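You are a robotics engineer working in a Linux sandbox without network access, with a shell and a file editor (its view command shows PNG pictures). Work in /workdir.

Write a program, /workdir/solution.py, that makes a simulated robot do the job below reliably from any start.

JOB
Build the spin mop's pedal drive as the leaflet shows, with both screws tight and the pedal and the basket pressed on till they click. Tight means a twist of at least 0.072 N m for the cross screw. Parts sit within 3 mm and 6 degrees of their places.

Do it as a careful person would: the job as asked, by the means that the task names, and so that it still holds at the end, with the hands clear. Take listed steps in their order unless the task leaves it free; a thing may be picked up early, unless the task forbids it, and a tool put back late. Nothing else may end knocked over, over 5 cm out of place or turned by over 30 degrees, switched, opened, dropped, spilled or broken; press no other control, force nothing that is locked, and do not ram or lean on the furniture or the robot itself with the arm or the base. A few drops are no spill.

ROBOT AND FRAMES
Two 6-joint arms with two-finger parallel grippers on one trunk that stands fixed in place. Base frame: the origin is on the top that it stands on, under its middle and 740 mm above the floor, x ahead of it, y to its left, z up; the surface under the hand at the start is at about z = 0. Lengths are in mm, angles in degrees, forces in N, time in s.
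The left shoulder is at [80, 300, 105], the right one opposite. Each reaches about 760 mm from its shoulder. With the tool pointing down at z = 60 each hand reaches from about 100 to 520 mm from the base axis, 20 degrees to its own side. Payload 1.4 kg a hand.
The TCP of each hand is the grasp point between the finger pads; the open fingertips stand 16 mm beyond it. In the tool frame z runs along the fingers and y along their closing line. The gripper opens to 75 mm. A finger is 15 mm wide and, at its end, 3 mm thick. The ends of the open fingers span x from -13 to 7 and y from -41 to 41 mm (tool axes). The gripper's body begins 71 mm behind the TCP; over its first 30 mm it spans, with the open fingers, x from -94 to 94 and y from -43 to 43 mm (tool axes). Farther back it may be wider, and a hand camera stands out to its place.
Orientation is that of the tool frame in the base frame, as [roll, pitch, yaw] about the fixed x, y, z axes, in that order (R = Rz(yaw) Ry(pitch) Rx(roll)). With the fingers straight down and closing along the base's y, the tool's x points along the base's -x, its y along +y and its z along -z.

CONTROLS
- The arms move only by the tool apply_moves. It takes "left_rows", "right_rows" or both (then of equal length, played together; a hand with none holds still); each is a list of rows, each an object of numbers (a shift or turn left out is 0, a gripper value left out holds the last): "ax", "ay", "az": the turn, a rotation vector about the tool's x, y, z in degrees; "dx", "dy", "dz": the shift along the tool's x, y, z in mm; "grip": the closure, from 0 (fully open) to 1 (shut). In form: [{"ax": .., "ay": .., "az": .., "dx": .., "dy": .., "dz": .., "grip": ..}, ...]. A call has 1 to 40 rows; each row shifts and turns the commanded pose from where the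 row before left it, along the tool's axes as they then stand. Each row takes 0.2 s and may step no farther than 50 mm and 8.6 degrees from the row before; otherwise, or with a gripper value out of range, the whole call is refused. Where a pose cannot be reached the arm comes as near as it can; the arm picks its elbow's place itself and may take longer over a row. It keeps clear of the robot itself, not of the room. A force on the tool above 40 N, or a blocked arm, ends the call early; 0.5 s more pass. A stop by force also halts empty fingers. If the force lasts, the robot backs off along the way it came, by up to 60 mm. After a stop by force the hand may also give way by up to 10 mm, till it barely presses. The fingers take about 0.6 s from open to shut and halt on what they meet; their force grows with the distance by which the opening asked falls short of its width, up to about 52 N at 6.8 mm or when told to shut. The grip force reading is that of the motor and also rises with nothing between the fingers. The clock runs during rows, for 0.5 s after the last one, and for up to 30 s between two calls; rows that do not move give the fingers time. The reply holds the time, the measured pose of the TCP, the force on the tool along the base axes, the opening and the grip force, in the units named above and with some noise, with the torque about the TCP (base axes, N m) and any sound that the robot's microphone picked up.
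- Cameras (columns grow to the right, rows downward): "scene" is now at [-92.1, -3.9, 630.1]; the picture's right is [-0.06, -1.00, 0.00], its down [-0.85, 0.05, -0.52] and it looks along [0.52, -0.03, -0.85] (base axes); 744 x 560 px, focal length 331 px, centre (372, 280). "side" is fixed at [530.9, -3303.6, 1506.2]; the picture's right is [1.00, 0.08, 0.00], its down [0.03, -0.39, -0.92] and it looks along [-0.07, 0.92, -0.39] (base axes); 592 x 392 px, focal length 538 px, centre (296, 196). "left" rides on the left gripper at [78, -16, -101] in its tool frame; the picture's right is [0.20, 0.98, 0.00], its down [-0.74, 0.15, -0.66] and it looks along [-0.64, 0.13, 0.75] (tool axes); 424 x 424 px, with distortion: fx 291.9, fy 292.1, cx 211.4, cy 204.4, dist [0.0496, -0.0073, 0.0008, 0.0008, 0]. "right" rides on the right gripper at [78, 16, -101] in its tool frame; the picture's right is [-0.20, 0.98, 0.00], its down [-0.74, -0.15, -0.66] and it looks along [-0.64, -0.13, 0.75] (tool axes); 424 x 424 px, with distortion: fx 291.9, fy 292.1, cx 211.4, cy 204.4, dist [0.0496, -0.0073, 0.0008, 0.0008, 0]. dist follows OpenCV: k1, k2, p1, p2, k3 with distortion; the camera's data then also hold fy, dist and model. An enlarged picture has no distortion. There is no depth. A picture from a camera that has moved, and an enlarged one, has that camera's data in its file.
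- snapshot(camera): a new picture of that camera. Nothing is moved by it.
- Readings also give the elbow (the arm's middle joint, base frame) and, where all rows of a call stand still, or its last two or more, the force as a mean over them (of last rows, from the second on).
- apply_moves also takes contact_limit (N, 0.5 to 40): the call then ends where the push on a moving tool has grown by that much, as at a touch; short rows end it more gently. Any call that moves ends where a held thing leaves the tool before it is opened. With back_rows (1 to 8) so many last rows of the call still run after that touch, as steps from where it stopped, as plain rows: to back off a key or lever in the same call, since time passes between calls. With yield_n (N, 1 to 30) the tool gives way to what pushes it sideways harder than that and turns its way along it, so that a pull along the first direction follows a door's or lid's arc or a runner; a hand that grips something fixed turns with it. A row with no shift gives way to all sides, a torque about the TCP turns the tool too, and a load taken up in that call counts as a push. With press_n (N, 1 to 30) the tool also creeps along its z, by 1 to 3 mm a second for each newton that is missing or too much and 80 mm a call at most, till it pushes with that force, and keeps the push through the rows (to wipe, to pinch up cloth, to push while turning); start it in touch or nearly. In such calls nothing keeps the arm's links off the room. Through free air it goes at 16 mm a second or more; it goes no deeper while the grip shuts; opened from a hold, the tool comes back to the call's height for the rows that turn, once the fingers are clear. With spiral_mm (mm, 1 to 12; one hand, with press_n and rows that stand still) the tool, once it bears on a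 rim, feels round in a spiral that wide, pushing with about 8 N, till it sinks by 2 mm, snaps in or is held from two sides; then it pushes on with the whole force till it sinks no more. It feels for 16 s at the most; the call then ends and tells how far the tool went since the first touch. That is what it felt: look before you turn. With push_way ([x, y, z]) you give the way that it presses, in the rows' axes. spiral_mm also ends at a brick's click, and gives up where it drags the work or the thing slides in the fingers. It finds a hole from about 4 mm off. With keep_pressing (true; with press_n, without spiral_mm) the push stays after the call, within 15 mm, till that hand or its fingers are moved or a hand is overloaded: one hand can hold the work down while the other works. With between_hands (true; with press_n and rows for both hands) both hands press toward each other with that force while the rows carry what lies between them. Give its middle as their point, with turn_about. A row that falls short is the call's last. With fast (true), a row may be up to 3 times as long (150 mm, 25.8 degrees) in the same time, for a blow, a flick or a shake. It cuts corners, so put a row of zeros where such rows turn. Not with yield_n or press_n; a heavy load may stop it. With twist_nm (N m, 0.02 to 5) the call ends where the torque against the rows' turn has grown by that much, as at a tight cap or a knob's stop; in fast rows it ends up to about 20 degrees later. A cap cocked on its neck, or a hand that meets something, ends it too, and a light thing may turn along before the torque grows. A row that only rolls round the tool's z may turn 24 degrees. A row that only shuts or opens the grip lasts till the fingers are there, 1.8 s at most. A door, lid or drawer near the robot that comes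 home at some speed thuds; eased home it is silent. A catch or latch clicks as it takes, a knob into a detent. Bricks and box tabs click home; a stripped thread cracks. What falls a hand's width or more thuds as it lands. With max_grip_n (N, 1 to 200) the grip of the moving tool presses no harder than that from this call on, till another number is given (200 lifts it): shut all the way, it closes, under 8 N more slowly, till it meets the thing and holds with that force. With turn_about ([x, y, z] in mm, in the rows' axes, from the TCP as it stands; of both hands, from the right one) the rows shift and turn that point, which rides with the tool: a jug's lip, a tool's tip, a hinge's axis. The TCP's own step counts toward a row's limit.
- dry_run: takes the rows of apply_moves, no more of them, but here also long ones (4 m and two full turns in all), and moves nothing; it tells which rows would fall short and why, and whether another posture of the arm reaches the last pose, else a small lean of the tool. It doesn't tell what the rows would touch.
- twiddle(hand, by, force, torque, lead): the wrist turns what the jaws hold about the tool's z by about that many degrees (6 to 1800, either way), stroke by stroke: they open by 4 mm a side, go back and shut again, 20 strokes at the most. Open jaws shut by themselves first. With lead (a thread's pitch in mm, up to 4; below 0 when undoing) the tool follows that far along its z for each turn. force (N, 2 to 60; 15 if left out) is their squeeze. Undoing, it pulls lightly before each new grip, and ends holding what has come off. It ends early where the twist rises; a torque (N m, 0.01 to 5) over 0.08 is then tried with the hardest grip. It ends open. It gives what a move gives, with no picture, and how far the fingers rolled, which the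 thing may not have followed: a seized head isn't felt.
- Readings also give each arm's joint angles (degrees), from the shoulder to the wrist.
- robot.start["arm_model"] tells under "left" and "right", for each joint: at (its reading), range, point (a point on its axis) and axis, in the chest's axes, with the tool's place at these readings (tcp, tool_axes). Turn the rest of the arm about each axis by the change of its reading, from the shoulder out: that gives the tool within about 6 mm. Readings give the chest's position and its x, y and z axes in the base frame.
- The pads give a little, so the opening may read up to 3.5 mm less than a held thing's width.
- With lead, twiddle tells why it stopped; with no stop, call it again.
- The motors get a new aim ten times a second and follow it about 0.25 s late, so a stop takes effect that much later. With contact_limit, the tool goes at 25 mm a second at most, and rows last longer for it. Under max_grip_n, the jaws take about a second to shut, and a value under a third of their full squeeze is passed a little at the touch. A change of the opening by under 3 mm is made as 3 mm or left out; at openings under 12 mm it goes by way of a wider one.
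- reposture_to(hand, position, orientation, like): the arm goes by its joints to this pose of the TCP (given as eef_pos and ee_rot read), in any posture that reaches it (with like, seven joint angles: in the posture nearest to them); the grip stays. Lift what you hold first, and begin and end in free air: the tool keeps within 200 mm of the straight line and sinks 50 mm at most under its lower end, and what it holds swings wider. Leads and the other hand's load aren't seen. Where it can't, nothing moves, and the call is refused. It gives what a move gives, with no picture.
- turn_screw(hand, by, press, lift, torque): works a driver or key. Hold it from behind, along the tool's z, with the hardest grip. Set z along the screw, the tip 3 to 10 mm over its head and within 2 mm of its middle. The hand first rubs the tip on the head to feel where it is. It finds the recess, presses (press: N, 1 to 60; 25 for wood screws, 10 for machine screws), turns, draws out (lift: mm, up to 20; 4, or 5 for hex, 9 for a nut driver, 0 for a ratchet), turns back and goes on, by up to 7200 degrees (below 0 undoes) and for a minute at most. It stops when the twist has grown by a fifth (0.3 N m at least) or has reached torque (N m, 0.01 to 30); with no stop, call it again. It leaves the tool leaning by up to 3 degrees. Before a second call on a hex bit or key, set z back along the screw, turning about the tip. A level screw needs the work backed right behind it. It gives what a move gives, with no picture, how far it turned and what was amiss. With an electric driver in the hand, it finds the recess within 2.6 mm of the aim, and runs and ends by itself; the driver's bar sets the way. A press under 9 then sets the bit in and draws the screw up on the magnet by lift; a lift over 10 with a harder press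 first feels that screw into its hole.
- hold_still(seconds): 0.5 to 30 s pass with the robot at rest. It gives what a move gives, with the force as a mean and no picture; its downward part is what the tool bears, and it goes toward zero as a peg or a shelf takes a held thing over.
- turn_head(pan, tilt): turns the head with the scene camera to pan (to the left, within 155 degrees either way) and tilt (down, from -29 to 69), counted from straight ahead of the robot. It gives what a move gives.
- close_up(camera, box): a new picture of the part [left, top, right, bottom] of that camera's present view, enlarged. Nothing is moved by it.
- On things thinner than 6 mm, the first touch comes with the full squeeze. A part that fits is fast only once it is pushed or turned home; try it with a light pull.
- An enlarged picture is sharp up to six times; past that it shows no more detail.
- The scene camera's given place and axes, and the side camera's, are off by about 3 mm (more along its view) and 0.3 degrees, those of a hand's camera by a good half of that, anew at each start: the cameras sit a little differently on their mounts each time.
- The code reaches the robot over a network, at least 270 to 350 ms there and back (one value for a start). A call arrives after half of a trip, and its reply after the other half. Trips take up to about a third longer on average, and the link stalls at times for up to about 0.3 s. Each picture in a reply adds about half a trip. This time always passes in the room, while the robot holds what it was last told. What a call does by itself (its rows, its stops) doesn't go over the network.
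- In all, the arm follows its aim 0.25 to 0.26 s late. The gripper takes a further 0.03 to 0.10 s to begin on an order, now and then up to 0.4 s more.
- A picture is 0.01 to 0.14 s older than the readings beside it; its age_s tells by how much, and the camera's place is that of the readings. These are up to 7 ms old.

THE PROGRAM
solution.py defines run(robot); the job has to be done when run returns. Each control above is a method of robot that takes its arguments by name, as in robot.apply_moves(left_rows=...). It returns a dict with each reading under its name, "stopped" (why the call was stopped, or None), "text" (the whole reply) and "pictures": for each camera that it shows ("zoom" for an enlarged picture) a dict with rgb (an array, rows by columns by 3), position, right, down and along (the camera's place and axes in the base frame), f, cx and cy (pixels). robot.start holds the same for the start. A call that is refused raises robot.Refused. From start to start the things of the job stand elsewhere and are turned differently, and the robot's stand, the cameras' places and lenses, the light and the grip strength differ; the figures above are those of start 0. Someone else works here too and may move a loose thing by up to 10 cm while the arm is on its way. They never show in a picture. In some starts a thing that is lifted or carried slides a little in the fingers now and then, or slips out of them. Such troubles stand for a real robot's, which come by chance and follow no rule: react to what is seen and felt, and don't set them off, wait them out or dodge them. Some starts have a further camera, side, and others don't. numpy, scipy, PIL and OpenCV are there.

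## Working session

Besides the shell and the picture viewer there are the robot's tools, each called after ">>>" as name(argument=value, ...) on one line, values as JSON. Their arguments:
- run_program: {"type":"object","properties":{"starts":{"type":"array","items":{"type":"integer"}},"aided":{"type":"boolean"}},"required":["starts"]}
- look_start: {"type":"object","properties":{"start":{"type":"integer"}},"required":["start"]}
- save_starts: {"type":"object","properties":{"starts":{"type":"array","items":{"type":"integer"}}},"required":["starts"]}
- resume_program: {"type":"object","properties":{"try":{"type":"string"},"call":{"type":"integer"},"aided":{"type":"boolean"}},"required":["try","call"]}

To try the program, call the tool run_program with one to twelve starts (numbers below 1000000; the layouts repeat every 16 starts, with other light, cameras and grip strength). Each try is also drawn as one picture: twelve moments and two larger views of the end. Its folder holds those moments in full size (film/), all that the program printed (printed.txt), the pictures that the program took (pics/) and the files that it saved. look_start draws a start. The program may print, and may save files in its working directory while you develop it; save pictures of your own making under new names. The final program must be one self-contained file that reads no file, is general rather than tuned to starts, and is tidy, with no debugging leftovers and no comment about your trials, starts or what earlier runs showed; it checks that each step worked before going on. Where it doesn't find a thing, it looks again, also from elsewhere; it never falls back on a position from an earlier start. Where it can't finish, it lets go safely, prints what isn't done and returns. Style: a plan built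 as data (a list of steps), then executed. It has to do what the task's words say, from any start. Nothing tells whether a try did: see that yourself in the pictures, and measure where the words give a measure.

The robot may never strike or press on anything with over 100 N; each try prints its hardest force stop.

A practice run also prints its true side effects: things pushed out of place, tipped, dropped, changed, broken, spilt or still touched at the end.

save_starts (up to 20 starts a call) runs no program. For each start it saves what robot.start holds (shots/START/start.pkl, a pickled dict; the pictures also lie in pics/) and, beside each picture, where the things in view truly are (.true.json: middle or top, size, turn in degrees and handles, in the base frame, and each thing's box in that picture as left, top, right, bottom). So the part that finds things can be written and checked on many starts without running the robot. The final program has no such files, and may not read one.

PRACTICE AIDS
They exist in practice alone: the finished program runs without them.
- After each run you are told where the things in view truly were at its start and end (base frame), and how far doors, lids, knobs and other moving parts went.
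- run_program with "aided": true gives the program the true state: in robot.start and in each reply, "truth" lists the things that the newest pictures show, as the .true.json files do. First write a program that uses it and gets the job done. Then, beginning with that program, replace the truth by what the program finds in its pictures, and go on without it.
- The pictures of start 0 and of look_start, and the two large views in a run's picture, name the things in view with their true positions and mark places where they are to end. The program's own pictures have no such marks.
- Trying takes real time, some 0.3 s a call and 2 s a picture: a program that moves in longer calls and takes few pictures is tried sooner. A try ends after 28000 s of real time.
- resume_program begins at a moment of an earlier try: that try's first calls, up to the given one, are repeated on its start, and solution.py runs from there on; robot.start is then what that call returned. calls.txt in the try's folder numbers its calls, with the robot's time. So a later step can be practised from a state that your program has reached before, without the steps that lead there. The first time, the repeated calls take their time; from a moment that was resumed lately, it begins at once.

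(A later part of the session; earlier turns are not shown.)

```bash
cd /workdir && cat src/j_move.py src/k_hand.py
```

```text
# ---------------------------------------------------------------- finding ways for the arms

PAST_FINGERS = spin(radians(-17), 0)


def strain(q):
    """How ill postures suit fine work; infinite where they cannot be had."""
    margin, cramped = degrees(leeway(q)), np.maximum(-q[..., 1] - 0.1, 0) * 4
    return np.where(margin > 2.5, 12 / np.maximum(margin, 1) + (q[..., 4] / 0.7) ** 2 + (q[..., 5] / 2.5) ** 2 + cramped ** 2, np.inf)


class Mover(Bench):
    """Takes the hands from place to place, clear of everything."""

    def __init__(self, robot):
        super().__init__(robot)
        self.dice, self.working = np.random.default_rng(0), "left"

    def room(self, arm, obstacles, q, width, load=None):
        """The least room, beyond what it needs, that any part of the arm and of its load has in these postures."""
        frames, balls = self.model.frames(arm.hand, q), gripper_balls(arm.hand, width)
        if load:
            balls = np.r_[balls, np.pad(carry(load.place, load.kind.hull), ((0, 0), (0, 2)))]
        centres, radii = arm_balls(frames)
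        points = np.concatenate([carry(frames[-1], balls[:, :3]), centres[..., 3:, :]], -2)
        return obstacles.room(points, np.r_[balls[:, 3] + balls[:, 4], radii[3:] + 12]).min(-1)

    def margin(self, arm):
        return 12 + self.error(arm.hand) / 2

    def threaded(self, arm, postures):
        """A path through these postures, in steps that start and end gently."""
        dense = np.concatenate([np.linspace(a, b, 25)[1:] for a, b in zip(postures, postures[1:])])
        dense = gaussian_filter1d(np.r_[[postures[0]] * 4, dense, [postures[-1]] * 4], 1.0, axis=0, mode="nearest")
        poses = self.model.frames(arm.hand, dense)[-1]
        steps = to_twist(inv(poses[:-1]) @ poses[1:])
        way = np.r_[0, np.cumsum(np.maximum(norm(steps[:, :3], axis=1) / 44, norm(steps[:, 3:], axis=1) / radians(7.5)))]
        speeds = next(v for v in (np.minimum(1, np.minimum(np.arange(n) + 1, n - np.arange(n)) / 4) for n in count(1)) if v.sum() >= way[-1])
        return np.array([np.interp(np.cumsum(speeds) / speeds.sum() * way[-1], way, joint) for joint in dense.T]).T

    def way_to(self, arm, goal, width):
        """A low path to a posture that keeps a margin, which shrinks near its ends; None if every path is blocked.
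        If none of the usual paths will do, the best of them is bent at random for as long as that helps."""
        obstacles, margin, unsafe = self.obstacles(arm, planned=False), self.margin(arm), 1e4
        ends = np.array([arm.q, goal])
        end_room = self.room(arm, obstacles, ends, width, arm.load)
        end_places = self.model.frames(arm.hand, ends)[-1][:, :3, 3]

        def judged(vias):
            vias = np.clip(vias, LOWEST + 0.03, HIGHEST - 0.03)
            path = self.threaded(arm, [ends[0], *vias, ends[1]])
            dense = np.r_[path, (path + np.r_[[arm.q], path[:-1]]) / 2]
            away = norm(self.model.frames(arm.hand, dense)[-1][:, None, :3, 3] - end_places, axis=2)
            room = self.room(arm, obstacles, dense, width, arm.load)
            lack = np.maximum(np.minimum(margin, (end_room + 0.15 * away - 1).min(1)) - room, 0)
            safe = leeway(path).min() >= 0 and (room > np.minimum(margin / 3, (end_room + 0.03 * away - 3).min(1))).all()
            return norm(lack) + unsafe * (not safe), path, vias

        lifts = [ends - radians([0, angle, 0, -angle / 3, 0, 0]) for angle in (0, 7, 14, 24)]
        tucks = [lifts[2] + share * (FOLDED - lifts[2]) * [0, 1, 1, 1, 1, 0] for share in (0.35, 0.7, 1)]
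        usual = lifts[1:] + [[lifts[2][0], *vias, lifts[2][1]] for vias in tucks] + tucks
        best = judged(lifts[0])
        for k in range(600):
            if best[0] == 0 or best[0] < unsafe and k > 120:
                break
            bend = self.dice.normal(0, self.dice.uniform(0.02, 0.3), 6) * (self.dice.random((len(best[2]), 1)) < 0.6)
            best = min(best, judged(usual[k] if k < len(usual) else best[2] + bend), key=lambda way: way[0])
        return best[1] if best[0] < unsafe else None

    def travel(self, arm, goal, width=None):
        """Takes the arm to a posture, after the other one has made way."""
        if leeway(goal) < 0:
            raise Trouble(f"the {arm.hand} hand cannot reach that far")
        other = self.other(arm)
        if other.station is None and np.abs(other.q - FOLDED)[:4].max() > 0.2:
            self.park(other)
        path = self.way_to(arm, goal, max(arm.width, width or 0))
        if path is None:
            raise Trouble(f"the {arm.hand} hand has no free way")
        self.working = arm.hand
        if not arm.load:
            arm.refresh()
        arm.follow(path, None if arm.load else width)

    def park(self, arm, swing=0.0):
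        goal = FOLDED + [swing, 0, 0, 0, 0, 0]
        if np.abs(arm.q - goal).max() > 0.03:
            path = self.way_to(arm, goal, arm.width)
            if path is None or swing and self.room(arm, self.obstacles(arm, planned=False), goal, arm.width, arm.load) < 10:
                raise Trouble(f"the {arm.hand} arm cannot be folded up")
            arm.follow(path)

    def vantage(self, arm, point, distances, novelty=0.0, slants=(12, 62)):
        """A posture from which the hand's camera looks at the point, so many degrees off the vertical;
        'novelty' favours those that differ from earlier ones."""
        n = 12000
        heading, slant, roll = (radians(self.dice.uniform(*span, n)) for span in ((0, 360), slants, (70, 290)))
        looks, far = turn(2, heading) @ turn(0, pi + slant) @ turn(2, roll), self.dice.uniform(*distances, n)
        tools = pose(looks, point) @ shift(z=-far) @ PAST_FINGERS @ inv(self.model.mount(arm.hand))
        q, obstacles = arm.joints_for(tools), self.obstacles(arm)
        earlier = np.array([s.q for s in self.model.sightings if s.camera == arm.hand] or [arm.q])[-12:]
        fresh = norm((q[:, None] - earlier) * [1, 1.5, 1.5, 1.5, 1.5, 0.7], axis=2).min(1)
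        costs = strain(q) - novelty * np.fmin(fresh, 1.8) + far / 100 + 15 * np.maximum(lean_of(tools @ pose(DOWN)) - radians(35), 0)
        hidden = []
        for some in np.array_split(q[np.argsort(costs)[:np.isfinite(costs).sum()]], 20):
            for posture in some[self.room(arm, obstacles, some, arm.width, arm.load) > self.margin(arm)] if len(some) else ():
                ray = np.linspace(point, self.model.camera(arm.hand, posture)[:3, 3], 20)[5:]
                if obstacles.room(ray, 0).min() > 3:
                    return posture
                hidden.append(posture)
        if not hidden:
            raise Trouble(f"the {arm.hand} hand finds no place to look from")
        return hidden[0]

    def acquaint(self, arm):
        """Calibrates an arm by looking at the larger things from several postures."""
        foot = self.model.foot(arm.hand)[:3, 3]
        marks = [thing for thing in self.known() if not thing.parent and thing.kind.shape.flaw < 0.2 and thing.kind.shape.radius > 25]
        large = sorted((thing for thing in marks if thing.name in ("housing", "cover")), key=lambda thing: norm(thing.middle - foot))
        large = [thing for thing in large if norm(thing.middle - foot) < 560] or large[:1]
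        for k, target in enumerate((8 * large)[:8]):
            if self.error(arm.hand) < 8:
                break
            self.travel(arm, self.vantage(arm, target.middle, (210, 300), novelty=4.0 * (k > 0)), 30)
            self.find_mount(arm)
            view = self.picture(arm.hand)
            if self.sight(arm.hand, target, self.error(arm.hand), view):
                for thing in marks:
                    if thing is not target and norm(view.project(thing.middle) - view.centre) < 0.36 * view.size[0]:
                        self.sight(arm.hand, thing, 12, view)
        if self.error(arm.hand) > 8:
            raise Trouble(f"the {arm.hand} hand's camera does not make out the housing")

    def views(self):
        """Ever more views of the table: from the head with the arms swung aside, and then from the hands."""
        for swing in (0, -65, 50):
            for arm in self.arms.values():
                with suppress(Trouble):
                    self.park(arm, radians(swing) * SIDES[arm.hand])
            yield self.overview()
        for (far, bearing), arm in product(((260, 35), (420, 25), (420, -10), (230, -20), (400, -40), (190, 75), (200, -70)), self.arms.values()):
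            with suppress(Trouble):
                self.acquaint(arm)
                point = carry(foot_of(arm.hand) @ spin(radians(bearing) * SIDES[arm.hand]), far * X)
                self.travel(arm, self.vantage(arm, point, (280, 340)), 0)
                yield self.picture(arm.hand)

    def take_stock(self, wanted, most=None):
        """Surveys the table for as long as a wanted thing is missing, in so many views at most."""
        for view in islice(self.views(), most):
            self.survey(view)
            if all(thing.root.place is not None for thing in wanted):
                return
# ---------------------------------------------------------------- choosing how to hold a thing

@dataclass
class Hold:
    """A way to move a thing: the arm, the grasp, the tool's pose in the thing's frame and the thing's pose at the end."""
    cost: float
    arm: Arm = None
    grasp: Grasp = None
    tool: np.ndarray = None
    goal: np.ndarray = None


def cheapest(holds):
    return min(holds, key=lambda hold: hold.cost, default=Hold(np.inf))


def backed_off(thing, tools, height):
    """The tool's poses, drawn back along the fingers till their tips are so high over the thing."""
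    top = carry(thing.pose, thing.kind.shape.corners)[:, 2].max()
    return tools @ shift(z=np.maximum(top + height - carry(tools, [PAD_X, 0, TIP])[..., 2], 0) / np.minimum(tools[..., 2, 2], -0.3))


def awkward(arm, tools, others):
    """The cost of working at these poses, from which the tool must also get to the other ones."""
    q = arm.joints_for(tools)
    return strain(q) + 0.3 * strain(arm.joints_for(others)) + 2 * lean_of(tools @ pose(DOWN)) ** 2 + np.fmax(q[..., 1] - 0.9, 0)


def goal_costs(arm, goals, grasp, which, lift):
    """The cost of letting a thing down to each goal, and of swinging it there, with each of these poses of a grasp."""
    swung = (goals[..., None, :, :] @ (spin(angle) @ grasp.poses[which]) for angle in radians(grasp.swings[::2]))
    return np.mean([awkward(arm, tools, raised(tools, lift)) for tools in swung], axis=0)


class Chooser(Mover):
    """Weighs the ways in which the hands could take a thing and set it down."""
    GAP, LET_GO, DETOUR = 5.0, 2.0, 4.0

    def crowded(self, arm, obstacles, tools, others, width):
        """The cost of having little room at these poses and on the way to the other ones."""
        ends = arm.joints_for(tools), arm.joints_for(others)
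        room = np.min([self.room(arm, obstacles, ends[0] + share * (ends[1] - ends[0]), width) for share in (0, 0.4, 1)], axis=0)
        return np.where(room > -7, np.exp(-np.maximum(room, -7) / 2.5), np.inf)

    def pick_costs(self, arm, thing, grasp):
        """The cost of each of the grasp's poses; those that are askew or near one that has failed cost more."""
        tools = thing.pose @ grasp.poses
        looks = backed_off(thing, tools, 30)
        costs = awkward(arm, tools, looks) + 4 * np.abs(grasp.poses[:, 2, 1]) + 8 * np.abs(tools[:, 2, 1])
        can = np.isfinite(costs)
        if can.any():
            costs[can] += self.crowded(arm, self.obstacles(arm, thing), tools[can], looks[can], grasp.width + 2 * self.GAP)
        for hand, tool in thing.tried:
            costs += 3 * (hand == arm.hand) * np.exp(-(norm(to_twist(inv(tool) @ tools)[:, 3:], axis=1) / 0.6) ** 2)
        return costs

    def ways(self, thing, grasps):
        """For each arm and grasp, the cost of taking the thing with each pose. A thing in a hand can only stay as it is held."""
        if not isinstance(thing.parent, Arm):
            return {(arm, grasp): self.pick_costs(arm, thing, grasp) for arm in self.arms.values() for grasp in grasps}
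        held = [replace(grasp) for grasp in grasps if grasp.width == thing.parent.grasp.width]
        for grasp in held:
            grasp.poses = inv(thing.place)[None]
        return {(thing.parent, grasp): np.zeros(1) for grasp in held}

    def best_hold(self, arm, thing, grasp, pick_costs, goals, lift):
        """The arm's cheapest way to take the thing and to let it down by 'lift' mm to one of the goals."""
        can, best = np.flatnonzero(np.isfinite(pick_costs)), Hold(np.inf)
        costs = pick_costs[can] + goal_costs(arm, goals, grasp, can, lift)
        order = np.argsort(costs, axis=None)[:min(np.isfinite(costs).sum(), 1500)]
        obstacles = self.obstacles(arm, thing)
        for first in range(0, len(order), 100):
            i, j = np.unravel_index(order[first:first + 100], costs.shape)
            if costs[i[0], j[0]] > best.cost:
                break
            tools = goals[i] @ spin(radians(grasp.swings))[:, None] @ grasp.poses[can[j]]
            total = costs[i, j] + self.crowded(arm, obstacles, tools, raised(tools, lift), grasp.width + 2 * self.LET_GO).max(0)
            k = np.argmin(total)
            if total[k] < best.cost:
                best = Hold(total[k], arm, grasp, grasp.poses[can[j[k]]], goals[i[k]])
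        return best

    def choose_hold(self, thing, goals, lift, grasp):
        return cheapest(self.best_hold(arm, thing, way, costs, goals, lift) for (arm, way), costs in self.ways(thing, [grasp]).items())

    def room_at(self, thing, spots):
        """The room that the thing would have around it if it lay at these poses."""
        cell, corner = 5.0, np.array([-100.0, -700.0])
        grid = np.dstack([np.dstack(np.indices((180, 280))) * cell + corner, np.full((180, 280), 20.0)])
        rooms = self.obstacles(self.arms["left"], thing).room(grid, 0, over_table=False)
        i, j = np.moveaxis(((carry(spots, thing.kind.footprint)[..., :2] - corner) / cell).round().clip(0, [179, 279]).astype(int), -1, 0)
        return rooms[i, j].min(1)

    def free_spots(self, thing, turns):
        """Poses in which the thing could lie on the table clear of all else, and the room that it would have there."""
        lying = pose(at=-carry(thing.kind.lie, thing.kind.shape.centre) * [1, 1, 0]) @ thing.kind.lie
        x, y = (axis.ravel() for axis in np.mgrid[140:480:20, -440:441:20])
        spots = (shift(x, y)[:, None] @ spin(np.linspace(0, 2 * pi, turns, endpoint=False)) @ lying).reshape(-1, 4, 4)
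        room = self.room_at(thing, spots)
        return spots[room > 22], room[room > 22]

    def choose_relay(self, thing, goals, lift, last):
        """The best hold for laying the thing down on the table somewhere, from where the grasp 'last' takes it to a goal."""
        spots, room = self.free_spots(thing, 4 if last.yaws is ANY_WAY else 18)
        some = self.dice.permutation(len(spots))[:1200]
        spots, room, start = spots[some], room[some], (thing.place, thing.parent, thing.spot)
        picks = self.ways(thing, thing.kind.grasps)

        def costs_at_spots(arm, grasp, before):
            few = np.argsort(before)[:24]
            tools = spots[:, None] @ grasp.poses[few]
            return (awkward(arm, tools, raised(tools, 40)) + before[few]).min(1)

        costs = np.min([costs_at_spots(*way, before) for way, before in picks.items()], axis=0) + np.exp(2 - room / 15)
        costs += np.min([costs_at_spots(arm, last, goal_costs(arm, goals, last, ..., lift).min(0)) for arm in self.arms.values()], axis=0)
        holds, tried, thing.tried = [], thing.tried, []
        for spot in spots[np.argsort(costs)[:min(20, np.isfinite(costs).sum())]]:
            holds.append(cheapest(self.best_hold(arm, thing, grasp, before, spot[None], 40) for (arm, grasp), before in picks.items()))
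            thing.put(spot)
            holds[-1].cost += self.choose_hold(thing, goals, lift, last).cost + self.DETOUR
            thing.place, thing.parent, thing.spot = start
        thing.tried = tried
        return cheapest(holds)
```

```bash
cd /workdir && cat src/l_hand.py src/o_work.py src/y_plan.py src/z_run.py
```

```text
# ---------------------------------------------------------------- taking and setting down

class Lost(Trouble):
    """A thing is not where it was thought to be."""

    def __init__(self, thing):
        super().__init__(f"the {thing.name} is not where it was seen")
        self.thing = thing


class Missing(Trouble):
    """A thing was not found in any view."""


class Handler(Chooser):
    """Picks things up and brings them somewhere."""
    IN_HAND, ASTRAY = doubt([1.2, 0.5, 1.0], [1.5, 3, 3]), doubt([2, 2, 2], 4)

    def in_sight(self, arm, thing, tool):
        """The share of the thing's edges that the hand's camera would have in sight with the tool at this pose."""
        lens = self.lenses[arm.hand]
        lens.pose = tool @ self.model.mount(arm.hand)
        others = [(fingers(arm.width), tool)] + ([(arm.load.kind.shape, tool @ arm.load.place)] if arm.load else [])
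        others += [(rider.kind.shape, rider.pose) for rider in self.known(thing) if rider.root is thing]
        return Edges(lens, thing.kind.shape, thing.pose, others, 100).share

    def peephole(self, arm, thing, tool):
        """A posture near this pose of the tool from which the camera sees the thing past the load."""
        angles = np.arange(12) * pi / 6
        tools = np.concatenate([[tool]] + [shift(far * cos(angles), far * sin(angles), 4) @ tool for far in (40, 80, 120, 160)])
        q = arm.joints_for(tools)
        if self.in_sight(arm, thing, tool) > 0.25:
            return q[0]
        can = np.flatnonzero(np.isfinite(strain(q)))
        can = can[self.room(arm, self.obstacles(arm), q[can], arm.width, arm.load) > 6] if len(can) else can
        return q[max(can, default=0, key=lambda k: min(self.in_sight(arm, thing, tools[k]), 0.4) - norm(tools[k] - tool) / 1000)]

    def see(self, arm, thing, reach):
        """Looks at a thing on the table, unless the fingers or their load hide it."""
        if self.in_sight(arm, thing, arm.pose) > 0.2 and not any(self.sight(arm.hand, thing, far) for far in (reach, 2 * reach + 6)):
            raise Lost(thing)

    def see_spring(self, view):
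        """Finds how the spring lies on its rest, and how its coil is turned."""
        spring, rest = self.things["spring"], self.things["rest"]
        others, rolls = self.hiding(view, spring, spring.middle), radians(np.arange(0, 360, 24))
        starts = rest.pose @ shift(x=np.array([-1, 1])[:, None], z=SPRING_ON_REST) @ spin(rolls, 1)
        found = max((fit(view, spring_shape(), T, doubt([0.6, 0.2, 0.2], [0.5, 8, 1]), 0.6, others, rest.pose[:3, :3])
                     for T in starts.reshape(-1, 4, 4)), key=lambda f: f.merit)
        place = inv(rest.pose) @ found.pose
        say('spring', found.merit, place[:3, 3], degrees(np.arctan2(place[0, 2], place[2, 2])))
        if found.merit < 0.4:
            raise Lost(spring)
        spring.kind.shape, spring.place = spring_shape(np.arctan2(place[0, 2], place[2, 2])), shift(np.clip(place[0, 3], -1, 1), 0, SPRING_ON_REST)

    def see_before_pick(self, arm, thing, reach):
        self.see(arm, thing.root, reach)
        if thing.parent:
            view = self.picture(arm.hand, thing.middle, thing.kind.shape.radius + 6)
            if thing.parent.name == "rest":
                self.see_spring(view)
            elif not self.sight_rider(view, thing, [thing.pose], 3, self.ASTRAY):
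                raise Lost(thing)

    def see_load(self, arm):
        """Finds how the load sits in the fingers."""
        thing = arm.load
        for reach, spread in ((3, self.IN_HAND), (10, 4 * self.IN_HAND)):
            view = self.picture(arm.hand, thing.middle, thing.kind.shape.radius + reach + 3)
            if arm.grips and self.sight_rider(view, thing, [thing.pose], reach, spread):
                return
        if not arm.grips:
            raise Trouble(f"the {thing.name} has slipped from the fingers")

    def reach_for(self, thing, hold):
        """Brings the open fingers around the thing. Fingertips that are to be near the table feel their way down to it."""
        arm, grasp = hold.arm, hold.grasp
        pinch, width = carry(inv(hold.tool), grasp.centre), grasp.width + 2 * self.GAP
        self.acquaint(arm)
        thing.tried.append((arm.hand, thing.pose @ hold.tool))
        if (thing.pose @ hold.tool)[2, 0] < -0.45:
            self.travel(arm, self.vantage(arm, thing.middle, (170, 220)), width)
            self.see_before_pick(arm, thing, 12)
        self.travel(arm, arm.joints_for(backed_off(thing, thing.pose @ hold.tool, 30)), width)
        self.see_before_pick(arm, thing, 12)
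        arm.hover(thing.pose @ hold.tool, 14)
        self.see_before_pick(arm, thing, 4)
        target = thing.pose @ hold.tool
        arm.settle(target, pinch, within=0.6)
        short = arm.sink(raised(target, -6), pinch, 1.0) - 6 if isinstance(grasp, HeadGrasp) else arm.sink(target, pinch)
        arm.relax()
        say('pick short', short, 'miss', carry(inv(target) @ arm.pose, pinch) - pinch)

    def pick(self, thing, hold):
        arm, grasp = hold.arm, hold.grasp
        if arm.load is thing:
            return
        self.reach_for(thing, hold)
        if thing.home is None:
            thing.home = thing.kind.resting(thing.pose)
        arm.grasp = grasp
        arm.set_fingers(0, grasp.force)
        say('closed', arm.width)
        if not arm.grips:
            self.withdraw(arm, thing, self.GAP)
            raise Trouble(f"the fingers missed the {thing.name}")
        held = inv(arm.pose) @ thing.pose
        twist = to_twist(held @ hold.tool)[3:] * [0, 1, 0]
        arm.load = thing
        thing.put(pose(at=carry(held, grasp.centre) * [1, 0, 1]) @ from_twist(np.r_[0, 0, 0, twist])
                  @ pose(at=-carry(inv(hold.tool), grasp.centre)) @ inv(hold.tool), arm)
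        arm.line(raised(arm.pose, 25), 8)
        self.see_load(arm)

    def withdraw(self, arm, thing, gap):
        arm.relax()
        arm.set_fingers(arm.grasp.width + 2 * gap)
        arm.rise(12)
        arm.line(backed_off(thing, arm.pose, 25), 6)

    def let_go(self, arm, parent):
        thing, arm.load = arm.load, None
        thing.put(inv(parent.pose) @ thing.pose if parent else thing.kind.resting(thing.pose), parent)
        self.withdraw(arm, thing, self.LET_GO)

    def lay_down(self, arm, place):
        thing = arm.load
        self.travel(arm, arm.joints_for(raised(place, 40) @ inv(thing.place)))
        self.see_load(arm)
        arm.hover(place @ inv(thing.place), 9)
        arm.sink(raised(place, -4) @ inv(thing.place), np.zeros(3), 1.0)
        self.let_go(arm, None)
        thing.tried.clear()
        self.see(arm, thing, 8)

    def put_aside(self, arm):
        """Lays the load on the handiest free place of the table."""
        thing = arm.load
        spots, room = self.free_spots(thing, 18)
        tools = spots @ inv(thing.place)
        costs = awkward(arm, tools, raised(tools, 40)) + np.exp(2 - room / 15) + norm(spots[:, :3, 3] - thing.middle, axis=1) / 300
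        few = np.argsort(costs)[:min(200, np.isfinite(costs).sum())]
        if not len(few):
            raise Trouble(f"there is no room to lay the {thing.name} down")
        costs = costs[few] + self.crowded(arm, self.obstacles(arm), tools[few], raised(tools[few], 40), arm.width + 2 * self.LET_GO)
        tried = list(thing.tried)
        self.lay_down(arm, spots[few[np.argmin(costs)]])
        thing.tried = tried

    def fetch(self, thing, goals, lift, grasp):
        """Takes the thing in a hand so that it can get to one of the goals, by way of the table if need be."""
        for _ in range(3):
            hold = self.choose_hold(thing, goals, lift, grasp)
            relay = self.choose_relay(thing, goals, lift, grasp) if hold.cost > 9 and thing.name != "spring" else Hold(np.inf)
            say(thing.name, 'direct', hold.cost, 'relay', relay.cost)
            if hold.cost < relay.cost:
                self.pick(thing, hold)
                return hold
            if relay.cost == np.inf:
                break
            self.pick(thing, relay)
            self.lay_down(relay.arm, relay.goal)
        raise Trouble(f"no hand can bring the {thing.name} to its place")
# ---------------------------------------------------------------- working through the plan

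class Worker(Fitter):
    """Does each step till it has worked, and sorts things out between the attempts."""
    ATTEMPTS = 6

    def find(self, things):
        """Makes sure that it is known where the things are."""
        if any(thing.root.place is None for thing in things):
            self.take_stock(things)
        for thing in things:
            if thing.root.place is None:
                raise Missing(f"the {thing.root.name} is nowhere to be seen")

    def recover(self, step, trouble):
        """Lifts the hands clear after a mishap, and gives up what is no longer known."""
        reply, host = self.robot.hold_still(seconds=0.5), self.things[step.host]
        for arm in self.arms.values():
            arm.read(reply)
            arm.refresh()
            arm.station = None
            if arm.load and not arm.grips:
                thing, arm.load = arm.load, None
                if step.entry and thing.name != "screwdriver" and norm(self.offset(step)[:2]) < 15:
                    thing.put(self.seat(step), host)
                else:
                    thing.put(None)
            if min(arm.pose[2, 3], arm.load.pose[2, 3] if arm.load else np.inf) < 85:
                with suppress(Trouble):
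                    arm.line(raised(arm.pose, 40), 5, free=False)
        if isinstance(trouble, Lost):
            thing = trouble.thing
            place, parent = thing.place, thing.parent
            thing.put(None)
            if parent:
                self.take_stock([thing], 3)
                if thing.place is None:
                    thing.put(place, parent)

    def perform(self, step):
        for attempt in range(self.ATTEMPTS):
            try:
                self.find([self.things[step.part], self.things[step.host]])
                if attempt and step.check and step.check(self, step):
                    return
                step.action(self, step)
                if step.check and not step.check(self, step):
                    raise Trouble(f"the {step.part} is not seen in its place")
                return
            except Missing:
                raise
            except (Trouble, self.robot.Refused) as trouble:
                print(f"Trying to {step.text}: {trouble}.")
                say('TROUBLE', trouble)
                self.recover(step, trouble)
        raise Trouble(f"{self.ATTEMPTS} attempts have failed")

    def get_ready(self):
        """Finds the things and calibrates both arms on them."""
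        self.take_stock([self.things[step.part] for step in self.plan])
        for arm in self.arms.values():
            with suppress(Trouble):
                self.acquaint(arm)

    def wind_up(self):
        """Empties the hands, sees the screwdriver back in its place and folds the arms up."""
        mishaps, back = (Trouble, self.robot.Refused), next(step for step in self.plan if step.action is Fitter.put_back)
        for arm, _ in product(self.arms.values(), range(3)):
            with suppress(*mishaps):
                if arm.load and arm.load.name != back.part:
                    self.put_aside(arm)
        with suppress(*mishaps):
            if self.things[back.part].place is None or not self.is_back(back):
                self.perform(back)
        for arm in 2 * [self.arms[self.working], self.other(self.arms[self.working])]:
            with suppress(*mishaps):
                if arm.load:
                    self.put_aside(arm)
                self.park(arm)
def screw_steps():
    screws = [(f"screw {k + 1}", post) for k, post in enumerate(POSTS)]
    return [
        *(Step(f"stand {screw} in its hole", Builder.stand_screw, Builder.is_seated, screw, "cover",
               (*post, SCREW_HOME + 4.8), turns=36, entry=9.2, lift=34) for screw, post in screws),
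        *(Step(f"run {screw} down", Fitter.run_down, Fitter.is_down, screw, "cover",
               (*post, SCREW_HOME + 4.8), turns=36, lift=30, grasp=twirling(90)) for screw, post in screws),
        *(Step(f"tighten {screw}", Fitter.tighten, None, "screwdriver", "cover",
               (*post, COVER_TOP + 1.5), turns=36, lift=30, mate=screw) for screw, post in screws),
        Step("put the screwdriver back", Fitter.put_back, Fitter.is_back, "screwdriver"),
    ]


PLAN = [
    Step("set the housing down within easy reach", Builder.draw_near, None, "housing"),
    Step("lay the toothed bar in its channel", Builder.lay_bar, Builder.is_seated, "bar",
         seat=(CHANNEL_X, -42, 4.7), entry=7.5, lift=33, play=(2.5, 6, 3)),
    Step("lay the spring behind the bar", Builder.lay_spring, Builder.is_seated, "spring",
         seat=(-52.5, 28, 10.7), turns=2, entry=8, lift=35, mate="bar", play=(2.5, 4, 3.5)),
    Step("put the yellow gear on the middle pin", Builder.mount_gear, Builder.is_seated, "yellow gear",
         seat=(PINS["yellow gear"], AXLE_Y, 4.8), turns=24, entry=27, lift=48),
    Step("put the red spindle on the end pin", Builder.mount_gear, Builder.is_seated, "spindle",
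         seat=(PINS["spindle"], AXLE_Y, 4.8), turns=12, entry=22, lift=48, mate="yellow gear"),
    Step("put the white gear on the first pin", Builder.mount_gear, Builder.is_seated, "white gear",
         seat=(PINS["white gear"], AXLE_Y, 4.8), turns=28, entry=27, lift=48, mate="yellow gear"),
    Step("put the cover on", Builder.close_cover, Builder.is_closed, "cover", seat=(0, 0, COVER_SEAT), entry=33, lift=72),
    *screw_steps(),
    Step("press the pedal on till it clicks", Builder.press_on, Builder.is_fast, "pedal",
         seat=(-50.1, -86, 14.25), turns=2, entry=9, lift=36, mate="bar"),
    Step("press the basket on till it clicks", Builder.press_on, Builder.is_fast, "basket",
         seat=(PINS["spindle"], AXLE_Y, 50.8), turns=4, entry=18, lift=38, mate="spindle"),
]
def run(robot):
    worker, left = Worker(robot, PLAN), list(PLAN)
    try:
        worker.get_ready()
        while left:
            worker.perform(left[0])
            print(f"Done: {left.pop(0).text}.")
    except (Trouble, robot.Refused) as trouble:
        print(f"Giving up: {trouble}.\nNot done: {'; '.join(step.text for step in left)}.")
    finally:
        worker.wind_up()
```

```bash
cd /workdir && cat src/m_job.py && cat dev/hook.py dev/build.py
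```

```text
# ---------------------------------------------------------------- putting the drive together

@dataclass
class Step:
    """One line of the plan: what is done with which part, and what shows that it has worked, if the action does not see to that.
    The part's seat is given on its host, with the number of turns about z that suit it alike, the height over it at which the part
    first meets something, the height from which it is let down, the part that it must fit to, and how far off it may end."""
    text: str
    action: object
    check: object
    part: str
    host: str = "housing"
    seat: tuple = None
    turns: int = 1
    entry: float = 0.0
    lift: float = 0.0
    mate: str = None
    play: tuple = (2.5, 2.5, 3.0)
    grasp: Grasp = None


class Builder(Handler):
    """Puts the parts in their places."""
    SEATED, LOOSE = doubt([1.5, 1.5, 0.2], [0.2, 0.2, 2]), doubt([1.5, 1.5, 2], [1.5, 1.5, 3])
    NUDGES = (0, 0), (0, 0), (0.9, 0), (-0.9, 0), (0, 0.9), (0, -0.9)

    def __init__(self, robot, plan):
        super().__init__(robot)
        self.plan = plan

    def seats(self, step):
        """The poses on its host in which a part fits to its mate as that now lies."""
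        at, phase = np.array(step.seat, float), 0.0
        mate = self.things.get(step.mate)
        if mate and mate.parent is self.things[step.host]:
            yaw = yaw_of(mate.place)
            phase = {"spindle": pi + pi / 12 - yaw * 22 / 12, "white gear": pi / 28 - (yaw - pi) * 10 / 28,
                     "basket": yaw + SQUARE_PHASE, "pedal": yaw}.get(step.part, 0.0)
            if step.part == "spring":
                at[1] = (carry(mate.place, [0, 57, 0])[1] + INNER_WALL) / 2
            if step.part in ("pedal", "basket"):
                at[:2] = carry(mate.place, [*(PEG if step.part == "pedal" else (0, 0)), 0])[:2]
        return shift(*at) @ spin(phase + np.linspace(0, 2 * pi, step.turns, endpoint=False))

    def seat(self, step):
        """That seat which is turned most like the part."""
        seats, now = self.seats(step), inv(self.things[step.host].pose) @ self.things[step.part].pose
        return seats[np.argmin(np.abs(wrap(yaw_of(seats) - yaw_of(now))))]

    def offset(self, step):
        """The part's shift and turn from its seat."""
        return to_twist(inv(self.things[step.host].pose @ self.seat(step)) @ self.things[step.part].pose)

    # ------------------------------------------------------------ the work's place

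    def step_costs(self, step, sites):
        """Roughly how awkward a step would be with the housing at these poses; any hold can be had by way of the table."""
        thing, seats = self.things[step.part], self.seats(step)
        grasp = step.grasp or thing.kind.grasps[0]
        every = 2 if len(seats) > 30 else max(1, len(seats) // 4)
        goals, costs = sites[:, None] @ shift(z=COVER_SEAT * (step.host == "cover")) @ seats[::every], []
        for arm in self.arms.values():
            picks = np.minimum(np.full(len(grasp.poses), 8), np.inf if thing.root.place is None else self.pick_costs(arm, thing, grasp))
            few = np.argsort(picks)[:10 if grasp.yaws is ANY_WAY else None]
            costs.append(np.concatenate([(picks[few] + goal_costs(arm, goals[k:k + 40], grasp, few, step.lift)).min((1, 2))
                                         for k in range(0, len(goals), 40)]))
        return np.min(costs, axis=0).clip(0, 40)

    def draw_near(self, step):
        """Sets the housing where the hands can best work on it."""
        housing = self.things[step.part]
        sites, room = self.free_spots(housing, 12)
        some = self.dice.permutation(len(sites))[:900]
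        sites, costs = sites[some], np.exp(3.2 - room[some] / 14)
        if not housing.parent:
            sites, costs = np.r_[[housing.pose], sites], np.r_[-3, costs]
        for later in (later for later in self.plan if later.seat):
            likely = costs < costs.min() + 15
            costs[likely], costs[~likely] = costs[likely] + self.step_costs(later, sites[likely]), np.inf
        order = np.argsort(costs)
        say('sites', len(sites), 'stay', costs[0], 'best', costs[order[:3]], sites[order[0]][:2, 3], degrees(yaw_of(sites[order[0]])), [round(self.step_costs(s, sites[order[:1]])[0], 1) for s in self.plan if s.seat])
        for k in order[:30]:
            if k == 0 and not housing.parent:
                return
            hold = self.choose_hold(housing, sites[k][None], 40, housing.kind.grasps[0])
            if hold.cost < 12:
                self.pick(housing, hold)
                return self.lay_down(hold.arm, hold.goal)
        hold = self.fetch(housing, sites[order[:5]], 40, housing.kind.grasps[0])
        self.lay_down(hold.arm, hold.goal)

    # ------------------------------------------------------------ looking at the work

    def looks_at(self, thing, slants=(12, 62)):
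        """Three views of a part on the assembly, the first from where the working hand is if that will do."""
        arm = self.arms[self.working]
        arm = self.other(arm) if arm.load else arm
        for again in range(3):
            local = carry(inv(self.camera(arm.hand)), thing.middle)
            slant = degrees(np.arccos(unit(self.camera(arm.hand)[:3, 3] - thing.middle)[2]))
            if again or norm(local) > 260 or norm(local[:2]) > 0.6 * local[2] or slant < slants[0]:
                self.travel(arm, self.vantage(arm, thing.middle, (160, 210), 2.0 * again, slants))
            self.see(arm, thing.root, 6)
            yield self.picture(arm.hand, thing.middle, thing.kind.shape.radius + 8)

    def is_seated(self, step):
        """Whether the part is seen to lie on its seat."""
        thing, host = self.things[step.part], self.things[step.host]
        if thing.parent is not host:
            return False
        seat = self.seat(step)
        for view in self.looks_at(thing):
            if self.sight_rider(view, thing, [host.pose @ seat, thing.pose], 4, self.LOOSE):
                off = to_twist(inv(seat) @ thing.place)
                say('seated?', rel(self, step))
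                if (np.abs(off[:3]) < step.play).all() and norm(off[3:5]) * thing.kind.shape.radius < 3:
                    thing.place = seat @ flat(off[0], off[1], off[5])
                    return True
        return False

    def is_closed(self, step):
        """Whether the cover is seen to lie low and level on the housing. From then on it is the cover that shows where both are."""
        cover, housing, arm = self.things[step.part], self.things[step.host], self.arms[self.working]
        for again in range(3 * (cover.parent is housing)):
            self.travel(arm, self.vantage(arm, carry(housing.pose, [-20, -20, 40]), (210, 270), 2.0 * again))
            view = self.picture(arm.hand, housing.middle, 120)
            top = self.fitted(view, cover, [housing.pose @ shift(*step.seat), *cover.turned(UP, 6)], 10, doubt(3, 2))
            under = self.fitted(view, housing, [top.pose @ inv(shift(*step.seat))], 5, doubt(2, 2))
            askew = abs(yaw_of(inv(under.pose) @ top.pose)) * (under.merit > 0.5)
            say('cover', top.merit, under.merit, top.pose[2, 3], degrees(lean_of(top.pose)), to_twist(inv(under.pose) @ top.pose) * [1, 1, 1, 57.3, 57.3, 57.3])
            if top.merit > self.GOOD:
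                cover.place = inv(housing.pose) @ top.pose
                if top.pose[2, 3] < COVER_SEAT + 2 and lean_of(top.pose) < radians(1.1) and askew < radians(2.5):
                    cover.kind.lie = shift(*step.seat)
                    cover.put(top.pose)
                    housing.put(inv(cover.kind.lie), cover)
                    break
        return housing.parent is cover

    def is_fast(self, step):
        return self.things[step.part].clicked and self.is_seated(step)

    def inspect_mate(self, step):
        """Finds how the part lies that the step's part must fit to."""
        mate = self.things[step.mate]
        turns = spin(radians(np.r_[0:45:6, -42:0:6] if step.part == "basket" else np.zeros(1)))
        if not any(self.sight_rider(view, mate, mate.pose @ turns, 3, self.SEATED) for view in self.looks_at(mate)):
            raise Trouble(f"the {mate.name} cannot be made out")

    # ------------------------------------------------------------ putting parts in

    def over(self, arm, step, height, nudge=(0, 0)):
        """The tool's pose that has the load so high over its seat."""
        return raised(self.things[step.host].pose @ shift(*nudge) @ self.seat(step), height) @ inv(arm.load.place)

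    def bring(self, step):
        """Fetches the part and holds it over its seat. Gives the arm."""
        thing, host = self.things[step.part], self.things[step.host]
        if step.mate and thing.parent is not host:
            self.inspect_mate(step)
        hold = self.fetch(thing, host.pose @ self.seats(step), step.lift, step.grasp or thing.kind.grasps[0])
        arm, seat = hold.arm, inv(host.pose) @ hold.goal
        self.travel(arm, self.peephole(arm, host.root, raised(hold.goal, step.lift) @ inv(thing.place)))
        self.see_load(arm)
        self.see(arm, host.root, 8)
        if norm(thing.pose[:2, 3] - hold.goal[:2, 3]) > 20:
            arm.line(raised(host.pose @ seat, step.lift) @ inv(thing.place))
        say(step.part, arm.hand, 'tilt', degrees(lean_of(arm.pose @ pose(DOWN))), 'q', degrees(arm.q).round())
        return arm

    def line_up(self, arm, step, height, nudge=(0, 0)):
        """Brings the load to where the shoulder alone lets it down to this height over its seat."""
        arm.hover(self.over(arm, step, height, nudge), 6)
        self.see(arm, self.things[step.host].root, 4)
        arm.settle(self.over(arm, step, height, nudge), arm.load.place[:3, 3], arm.load.kind.shape.radius)
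        say('lined up', height, rel(self, step))

    def sink_to(self, arm, step, height):
        """Lets the load down towards this height over its seat, and gives the height at which it stays."""
        stays = height + arm.sink(self.over(arm, step, height), arm.load.place[:3, 3])
        say('sunk', height, rel(self, step), arm.force)
        if not arm.grips:
            raise Trouble(f"the {step.part} has slipped from the fingers")
        return stays

    def thread_on(self, arm, step, depth, beyond=3.0):
        """Lets the load down till it is that deep past its first contact, trying anew while it catches on something."""
        for nudge in self.NUDGES:
            self.line_up(arm, step, step.entry, nudge)
            if self.sink_to(arm, step, step.entry - depth - beyond) < step.entry - depth:
                return
            arm.rise(8)
            self.see_load(arm)
        raise Trouble(f"the {step.part} does not go into its place")

    def lay_bar(self, step):
        """Lets the bar into its channel and slides it to the front stop, which leaves room for the spring."""
        arm = self.bring(step)
        self.thread_on(arm, step, 2.5)
        arm.line(self.over(arm, step, 0.2, (0, -4.5)), 1.5, free=False)
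        self.let_go(arm, self.things[step.host])

    def lay_spring(self, step):
        """Lays the spring behind the bar. One that can only be taken by its ends is let go a few mm over its seat."""
        spring, housing = self.things[step.part], self.things[step.host]
        across, endwise = spring.kind.grasps
        if self.choose_hold(spring, housing.pose @ self.seats(step), step.lift, across).cost > 25:
            step = replace(step, seat=np.add(step.seat, [0, 0, 4]), entry=step.entry - 4, grasp=endwise)
        arm = self.bring(step)
        self.thread_on(arm, step, step.entry - 2)
        self.let_go(arm, housing)

    def jiggle(self, arm, step, pivot, angles, home):
        """Lets the threaded load down, turning it to and fro about its pivot (by degrees) till it is as low as 'home'."""
        height = self.sink_to(arm, step, -3)
        for angle in radians(angles):
            if height < home:
                break
            about = pose(at=carry(arm.load.pose, pivot))
            arm.line(raised(about @ spin(angle) @ inv(about) @ arm.pose, -2.5), 12, free=False)
            height = self.sink_to(arm, step, -3)
        return height < home

    def mount_gear(self, step):
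        """Threads a gear on its pin, and turns it while its teeth stand on those of its neighbours."""
        arm = self.bring(step)
        self.thread_on(arm, step, 3)
        arm.line(self.over(arm, step, 6), 2.5, free=False)
        self.jiggle(arm, step, np.zeros(3), [7, -14, 25, -36, 45, -50], 3)
        self.let_go(arm, self.things[step.host])

    def close_cover(self, step):
        """Lets the cover down over the spindle and its collars over the posts."""
        arm = self.bring(step)
        self.thread_on(arm, step, 3)
        arm.line(self.over(arm, step, 7), 2.5, free=False)
        self.jiggle(arm, step, (PINS["spindle"], AXLE_Y, 0), [1.5, -3, 4, -5, 6, -7], 1.5)
        self.let_go(arm, self.things[step.host])

    def stand_screw(self, step):
        """Lets a screw slide into its hole."""
        arm = self.bring(step)
        self.thread_on(arm, step, 2, 2)
        self.let_go(arm, self.things[step.host])

    def press_on(self, step):
        """Sets a part on its square peg and presses ever harder till it clicks."""
        thing = self.things[step.part]
        if not thing.clicked:
            arm = self.bring(step)
            self.thread_on(arm, step, 2)
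            _dump(self, step.part + ' on')
            if self.jiggle(arm, step, np.zeros(3), [5, -10, 16, -22, 29, -36], 5):
                posture = arm.joints_for(self.over(arm, step, 1))
                for force in range(8, 37, 4):
                    if not thing.clicked:
                        arm.push(posture, thing.place[:3, 3], force)
                        say('press', force, rel(self, step), arm.force, thing.clicked)
            if not thing.clicked:
                raise Trouble(f"the {step.part} does not click")
        if isinstance(thing.parent, Arm):
            self.let_go(thing.parent, self.things[step.host])
# ---------------------------------------------------------------- DEV HOOK
import pickle as _pk, time as _time, base64 as _b64, zlib as _zl, traceback as _tb
np.set_printoptions(precision=2, suppress=True, linewidth=200)
class _Dev:
    n = 0; t = 0; fits = []; calls = []; states = {}; log = None; truth = []; pics = {}; reads = {}; last = None; cap = 1e9
class _Cap(BaseException): pass
def say(*a):
    if _Dev.log is None: _Dev.log = open('log.txt', 'w')
    print(f'[{_Dev.n} {_Dev.t:.0f}s]', *a, file=_Dev.log, flush=True)
class _Spy:
    def __init__(s, robot): s._r, s.start, s.Refused = robot, robot.start, robot.Refused
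    def __getattr__(s, name):
        def call(**k):
            if _Dev.t > _Dev.cap: raise _Cap()
            if len(_Dev.pics) > 20: _save()
            r = getattr(s._r, name)(**k); _Dev.n += 1; _Dev.t = r.get('t', _Dev.t)
            if name != 'close_up':
                _Dev.calls.append((_Dev.n, name, {a: b for a, b in k.items() if 'rows' not in a}, {a: b for a, b in r.items() if a not in ('pictures', 'truth')}))
                odd = {a: b for a, b in r.items() if b and a not in ('t', 'text', 'pictures', 'truth', 'stops so far') and not a.startswith(('left_', 'right_', 'chest', 'head')) and 'allow a turn' not in a}
                if odd: say('  reply', name, odd)
            else:
                r['pictures']['zoom']['n'] = _Dev.n; _Dev.pics[_Dev.n] = cv2.imencode('.jpg', r['pictures']['zoom']['rgb'], [cv2.IMWRITE_JPEG_QUALITY, 93, cv2.IMWRITE_JPEG_SAMPLING_FACTOR, cv2.IMWRITE_JPEG_SAMPLING_FACTOR_444])[1]
                if 'truth' in r: _Dev.truth.append((_Dev.n, r['truth'])); _Dev.last = r['truth']
                _Dev.reads[_Dev.n] = dict({a: b for a, b in r.items() if a not in ('pictures', 'truth')}, cam={a: b for a, b in r['pictures']['zoom'].items() if a != 'rgb'})
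            return r
        return call
_view_init = View.__init__
def _vi(self, picture, *a, **k):
    _view_init(self, picture, *a, **k); self.n = picture.get('n', -1)
View.__init__ = _vi
_fitted = Bench.fitted
def _f(self, view, thing, starts, reach, spread, *a, **k):
    f = _fitted(self, view, thing, starts, reach, spread, *a, **k)
    if view.size[0] < 800:
        arm = self.arms.get(view.camera)
        _Dev.fits.append(dict(n=view.n, name=thing.name, cam=view.camera, f=view.f, centre=view.centre, pose=view.pose, white=view.white, covers=[c.astype(np.float32) for c in view.covers],
            starts=np.array(starts), reach=reach, spread=spread, found=f.pose, merit=(f.outline, f.edges, f.share), held=isinstance(thing.parent, Arm),
            axes=thing.parent.pose[:3, :3] if thing.parent else np.eye(3), others=[(t.name, t.pose) for t in self.known(thing)], hand=arm and (arm.width, arm.pose)))
        c = thing.kind.shape.centre; d = carry(f.pose, c) - carry(starts[0], c); r = degrees(Rotation.from_matrix(f.pose[:3, :3] @ starts[0][:3, :3].T).as_rotvec())
        if isinstance(thing.parent, Arm): d, r = d @ thing.parent.pose[:3, :3], r @ thing.parent.pose[:3, :3]
        if view.camera != 'scene' or f.merit > .55: say(f'  fit {view.camera} {thing.name}{" (held)" if isinstance(thing.parent, Arm) else ""} {f.outline:.2f}/{f.edges:.2f} sh{f.share:.2f} d', d.round(1), 'r', r.round(1))
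    return f
Bench.fitted = _f
_send = Arm.send
def _s(self, aims, *a, **k):
    ok = _send(self, aims, *a, **k); _Dev.calls and _Dev.calls[-1][2].update(hand=self.hand, aim=aims[-1], q=self.q, rows=len(aims), tool=self.pose); return ok
Arm.send = _s
def _dump(b, label):
    key = lambda p: None if p is None else ('arm', p.hand) if isinstance(p, Arm) else ('thing', p.name)
    plain = lambda o, *skip: {k: v for k, v in vars(o).items() if k not in skip}
    _Dev.states[label] = _pk.dumps(dict(n=_Dev.n, model=plain(b.model, 'sightings'), sightings=[vars(s) for s in b.model.sightings], clutter=np.packbits(b.clutter.taken),
        arms={h: dict(plain(a, 'robot', 'model', 'load', 'reply', 'grasp'), load=a.load and a.load.name, grasp=a.grasp and (a.grasp.width,a.grasp.centre,a.grasp.force)) for h, a in b.arms.items()},
        things={k: dict(plain(t, 'kind', 'parent'), parent=key(t.parent), lie=t.kind.lie) for k, t in b.things.items()},
        lenses={k: dict(f=v.f, cx=v.centre[0] + .5, cy=v.centre[1] + .5, size=v.size, white=v.white) for k, v in b.lenses.items()},
        rest=plain(b, 'robot', 'model', 'clutter', 'arms', 'things', 'lenses', 'plan')))
    say('=== STATE', label)
def _restore(cls, robot, blob):
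    S = _pk.loads(blob); b = cls.__new__(cls); b.robot = robot; _Dev.n = S['n']
    b.model = Calibration.__new__(Calibration); vars(b.model).update(S['model']); b.model.sightings = [Sighting(**s) for s in S['sightings']]
    b.clutter = Clutter(); b.clutter.taken = np.unpackbits(S['clutter'])[:b.clutter.taken.size].reshape(Clutter.SIZE) > 0
    b.clutter.apart = cv2.distanceTransform((~b.clutter.taken).astype(np.uint8), cv2.DIST_L2, 5).clip(0, 250) * Clutter.CELL
    b.lenses = {k: View(dict(v, rgb=np.zeros((*v['size'][::-1], 3), np.uint8)), np.eye(4), v['white']) for k, v in S['lenses'].items()}
    table = kinds(); b.things = {k: Thing(k, table[k.rstrip(' 12')]) for k in S['things']}; b.arms = {}
    for h, a in S['arms'].items():
        arm = b.arms[h] = Arm(robot, h, b.model); vars(arm).update(a); arm.load = b.things.get(a['load']); arm.grasp = a.get('grasp') and Grasp((a['grasp']+(None,))[1], 0, a['grasp'][0], ())
    for k, t in S['things'].items():
        vars(b.things[k]).update(t); b.things[k].kind.lie = t.get('lie', b.things[k].kind.lie); p = t['parent']; b.things[k].parent = p and (b.arms if p[0] == 'arm' else b.things)[p[1]]
    vars(b).update(S['rest']); b.plan = PLAN; return b
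def _save():
    _pk.dump(dict(fits=_Dev.fits, calls=_Dev.calls, states=_Dev.states, truth=_Dev.truth, pics=_Dev.pics, reads=_Dev.reads), open('log.pkl', 'ab'))
    for k in ('fits', 'calls', 'states', 'truth', 'pics', 'reads'): getattr(_Dev, k).clear()
def _guard(f):
    def run(robot):
        t0 = _time.process_time()
        try: f(_Spy(robot))
        except _Cap: say('TIME CAP'); print('TIME CAP')
        except Exception: say(_tb.format_exc()); print(_tb.format_exc().strip().split(chr(10))[-1])
        say('cpu', _time.process_time() - t0, 'rss', __import__('resource').getrusage(0).ru_maxrss >> 10); _save()
    return run
"""build.py [dev main file] [try state-label]   (no args: the final program)"""
import sys,glob,pickle,base64,zlib
src='\n\n'.join(open(f).read().strip('\n')+'\n' for f in sorted(glob.glob('/workdir/src/[a-z]_*.py')))
if len(sys.argv)>1:
    src+='\n\n'+open('/workdir/dev/hook.py').read()+'\n_BLOB = None\n'
    if len(sys.argv)>2:
        blob=pickle.load(open(f'/workdir/runs/{sys.argv[2]}/log.pkl','rb'))['states'][sys.argv[3]]
        src+=f"_LABEL = {sys.argv[3]!r}\n_BLOB = _zl.decompress(_b64.b64decode({base64.b64encode(zlib.compress(blob))!r}))\n"
        print('resume at call',pickle.loads(blob)['n'])
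    src+=open('/workdir/dev/'+sys.argv[1]).read()+'\nrun = _guard(run)\n'
compile(src,'solution.py','exec'); open('/workdir/solution.py','w').write(src)
```

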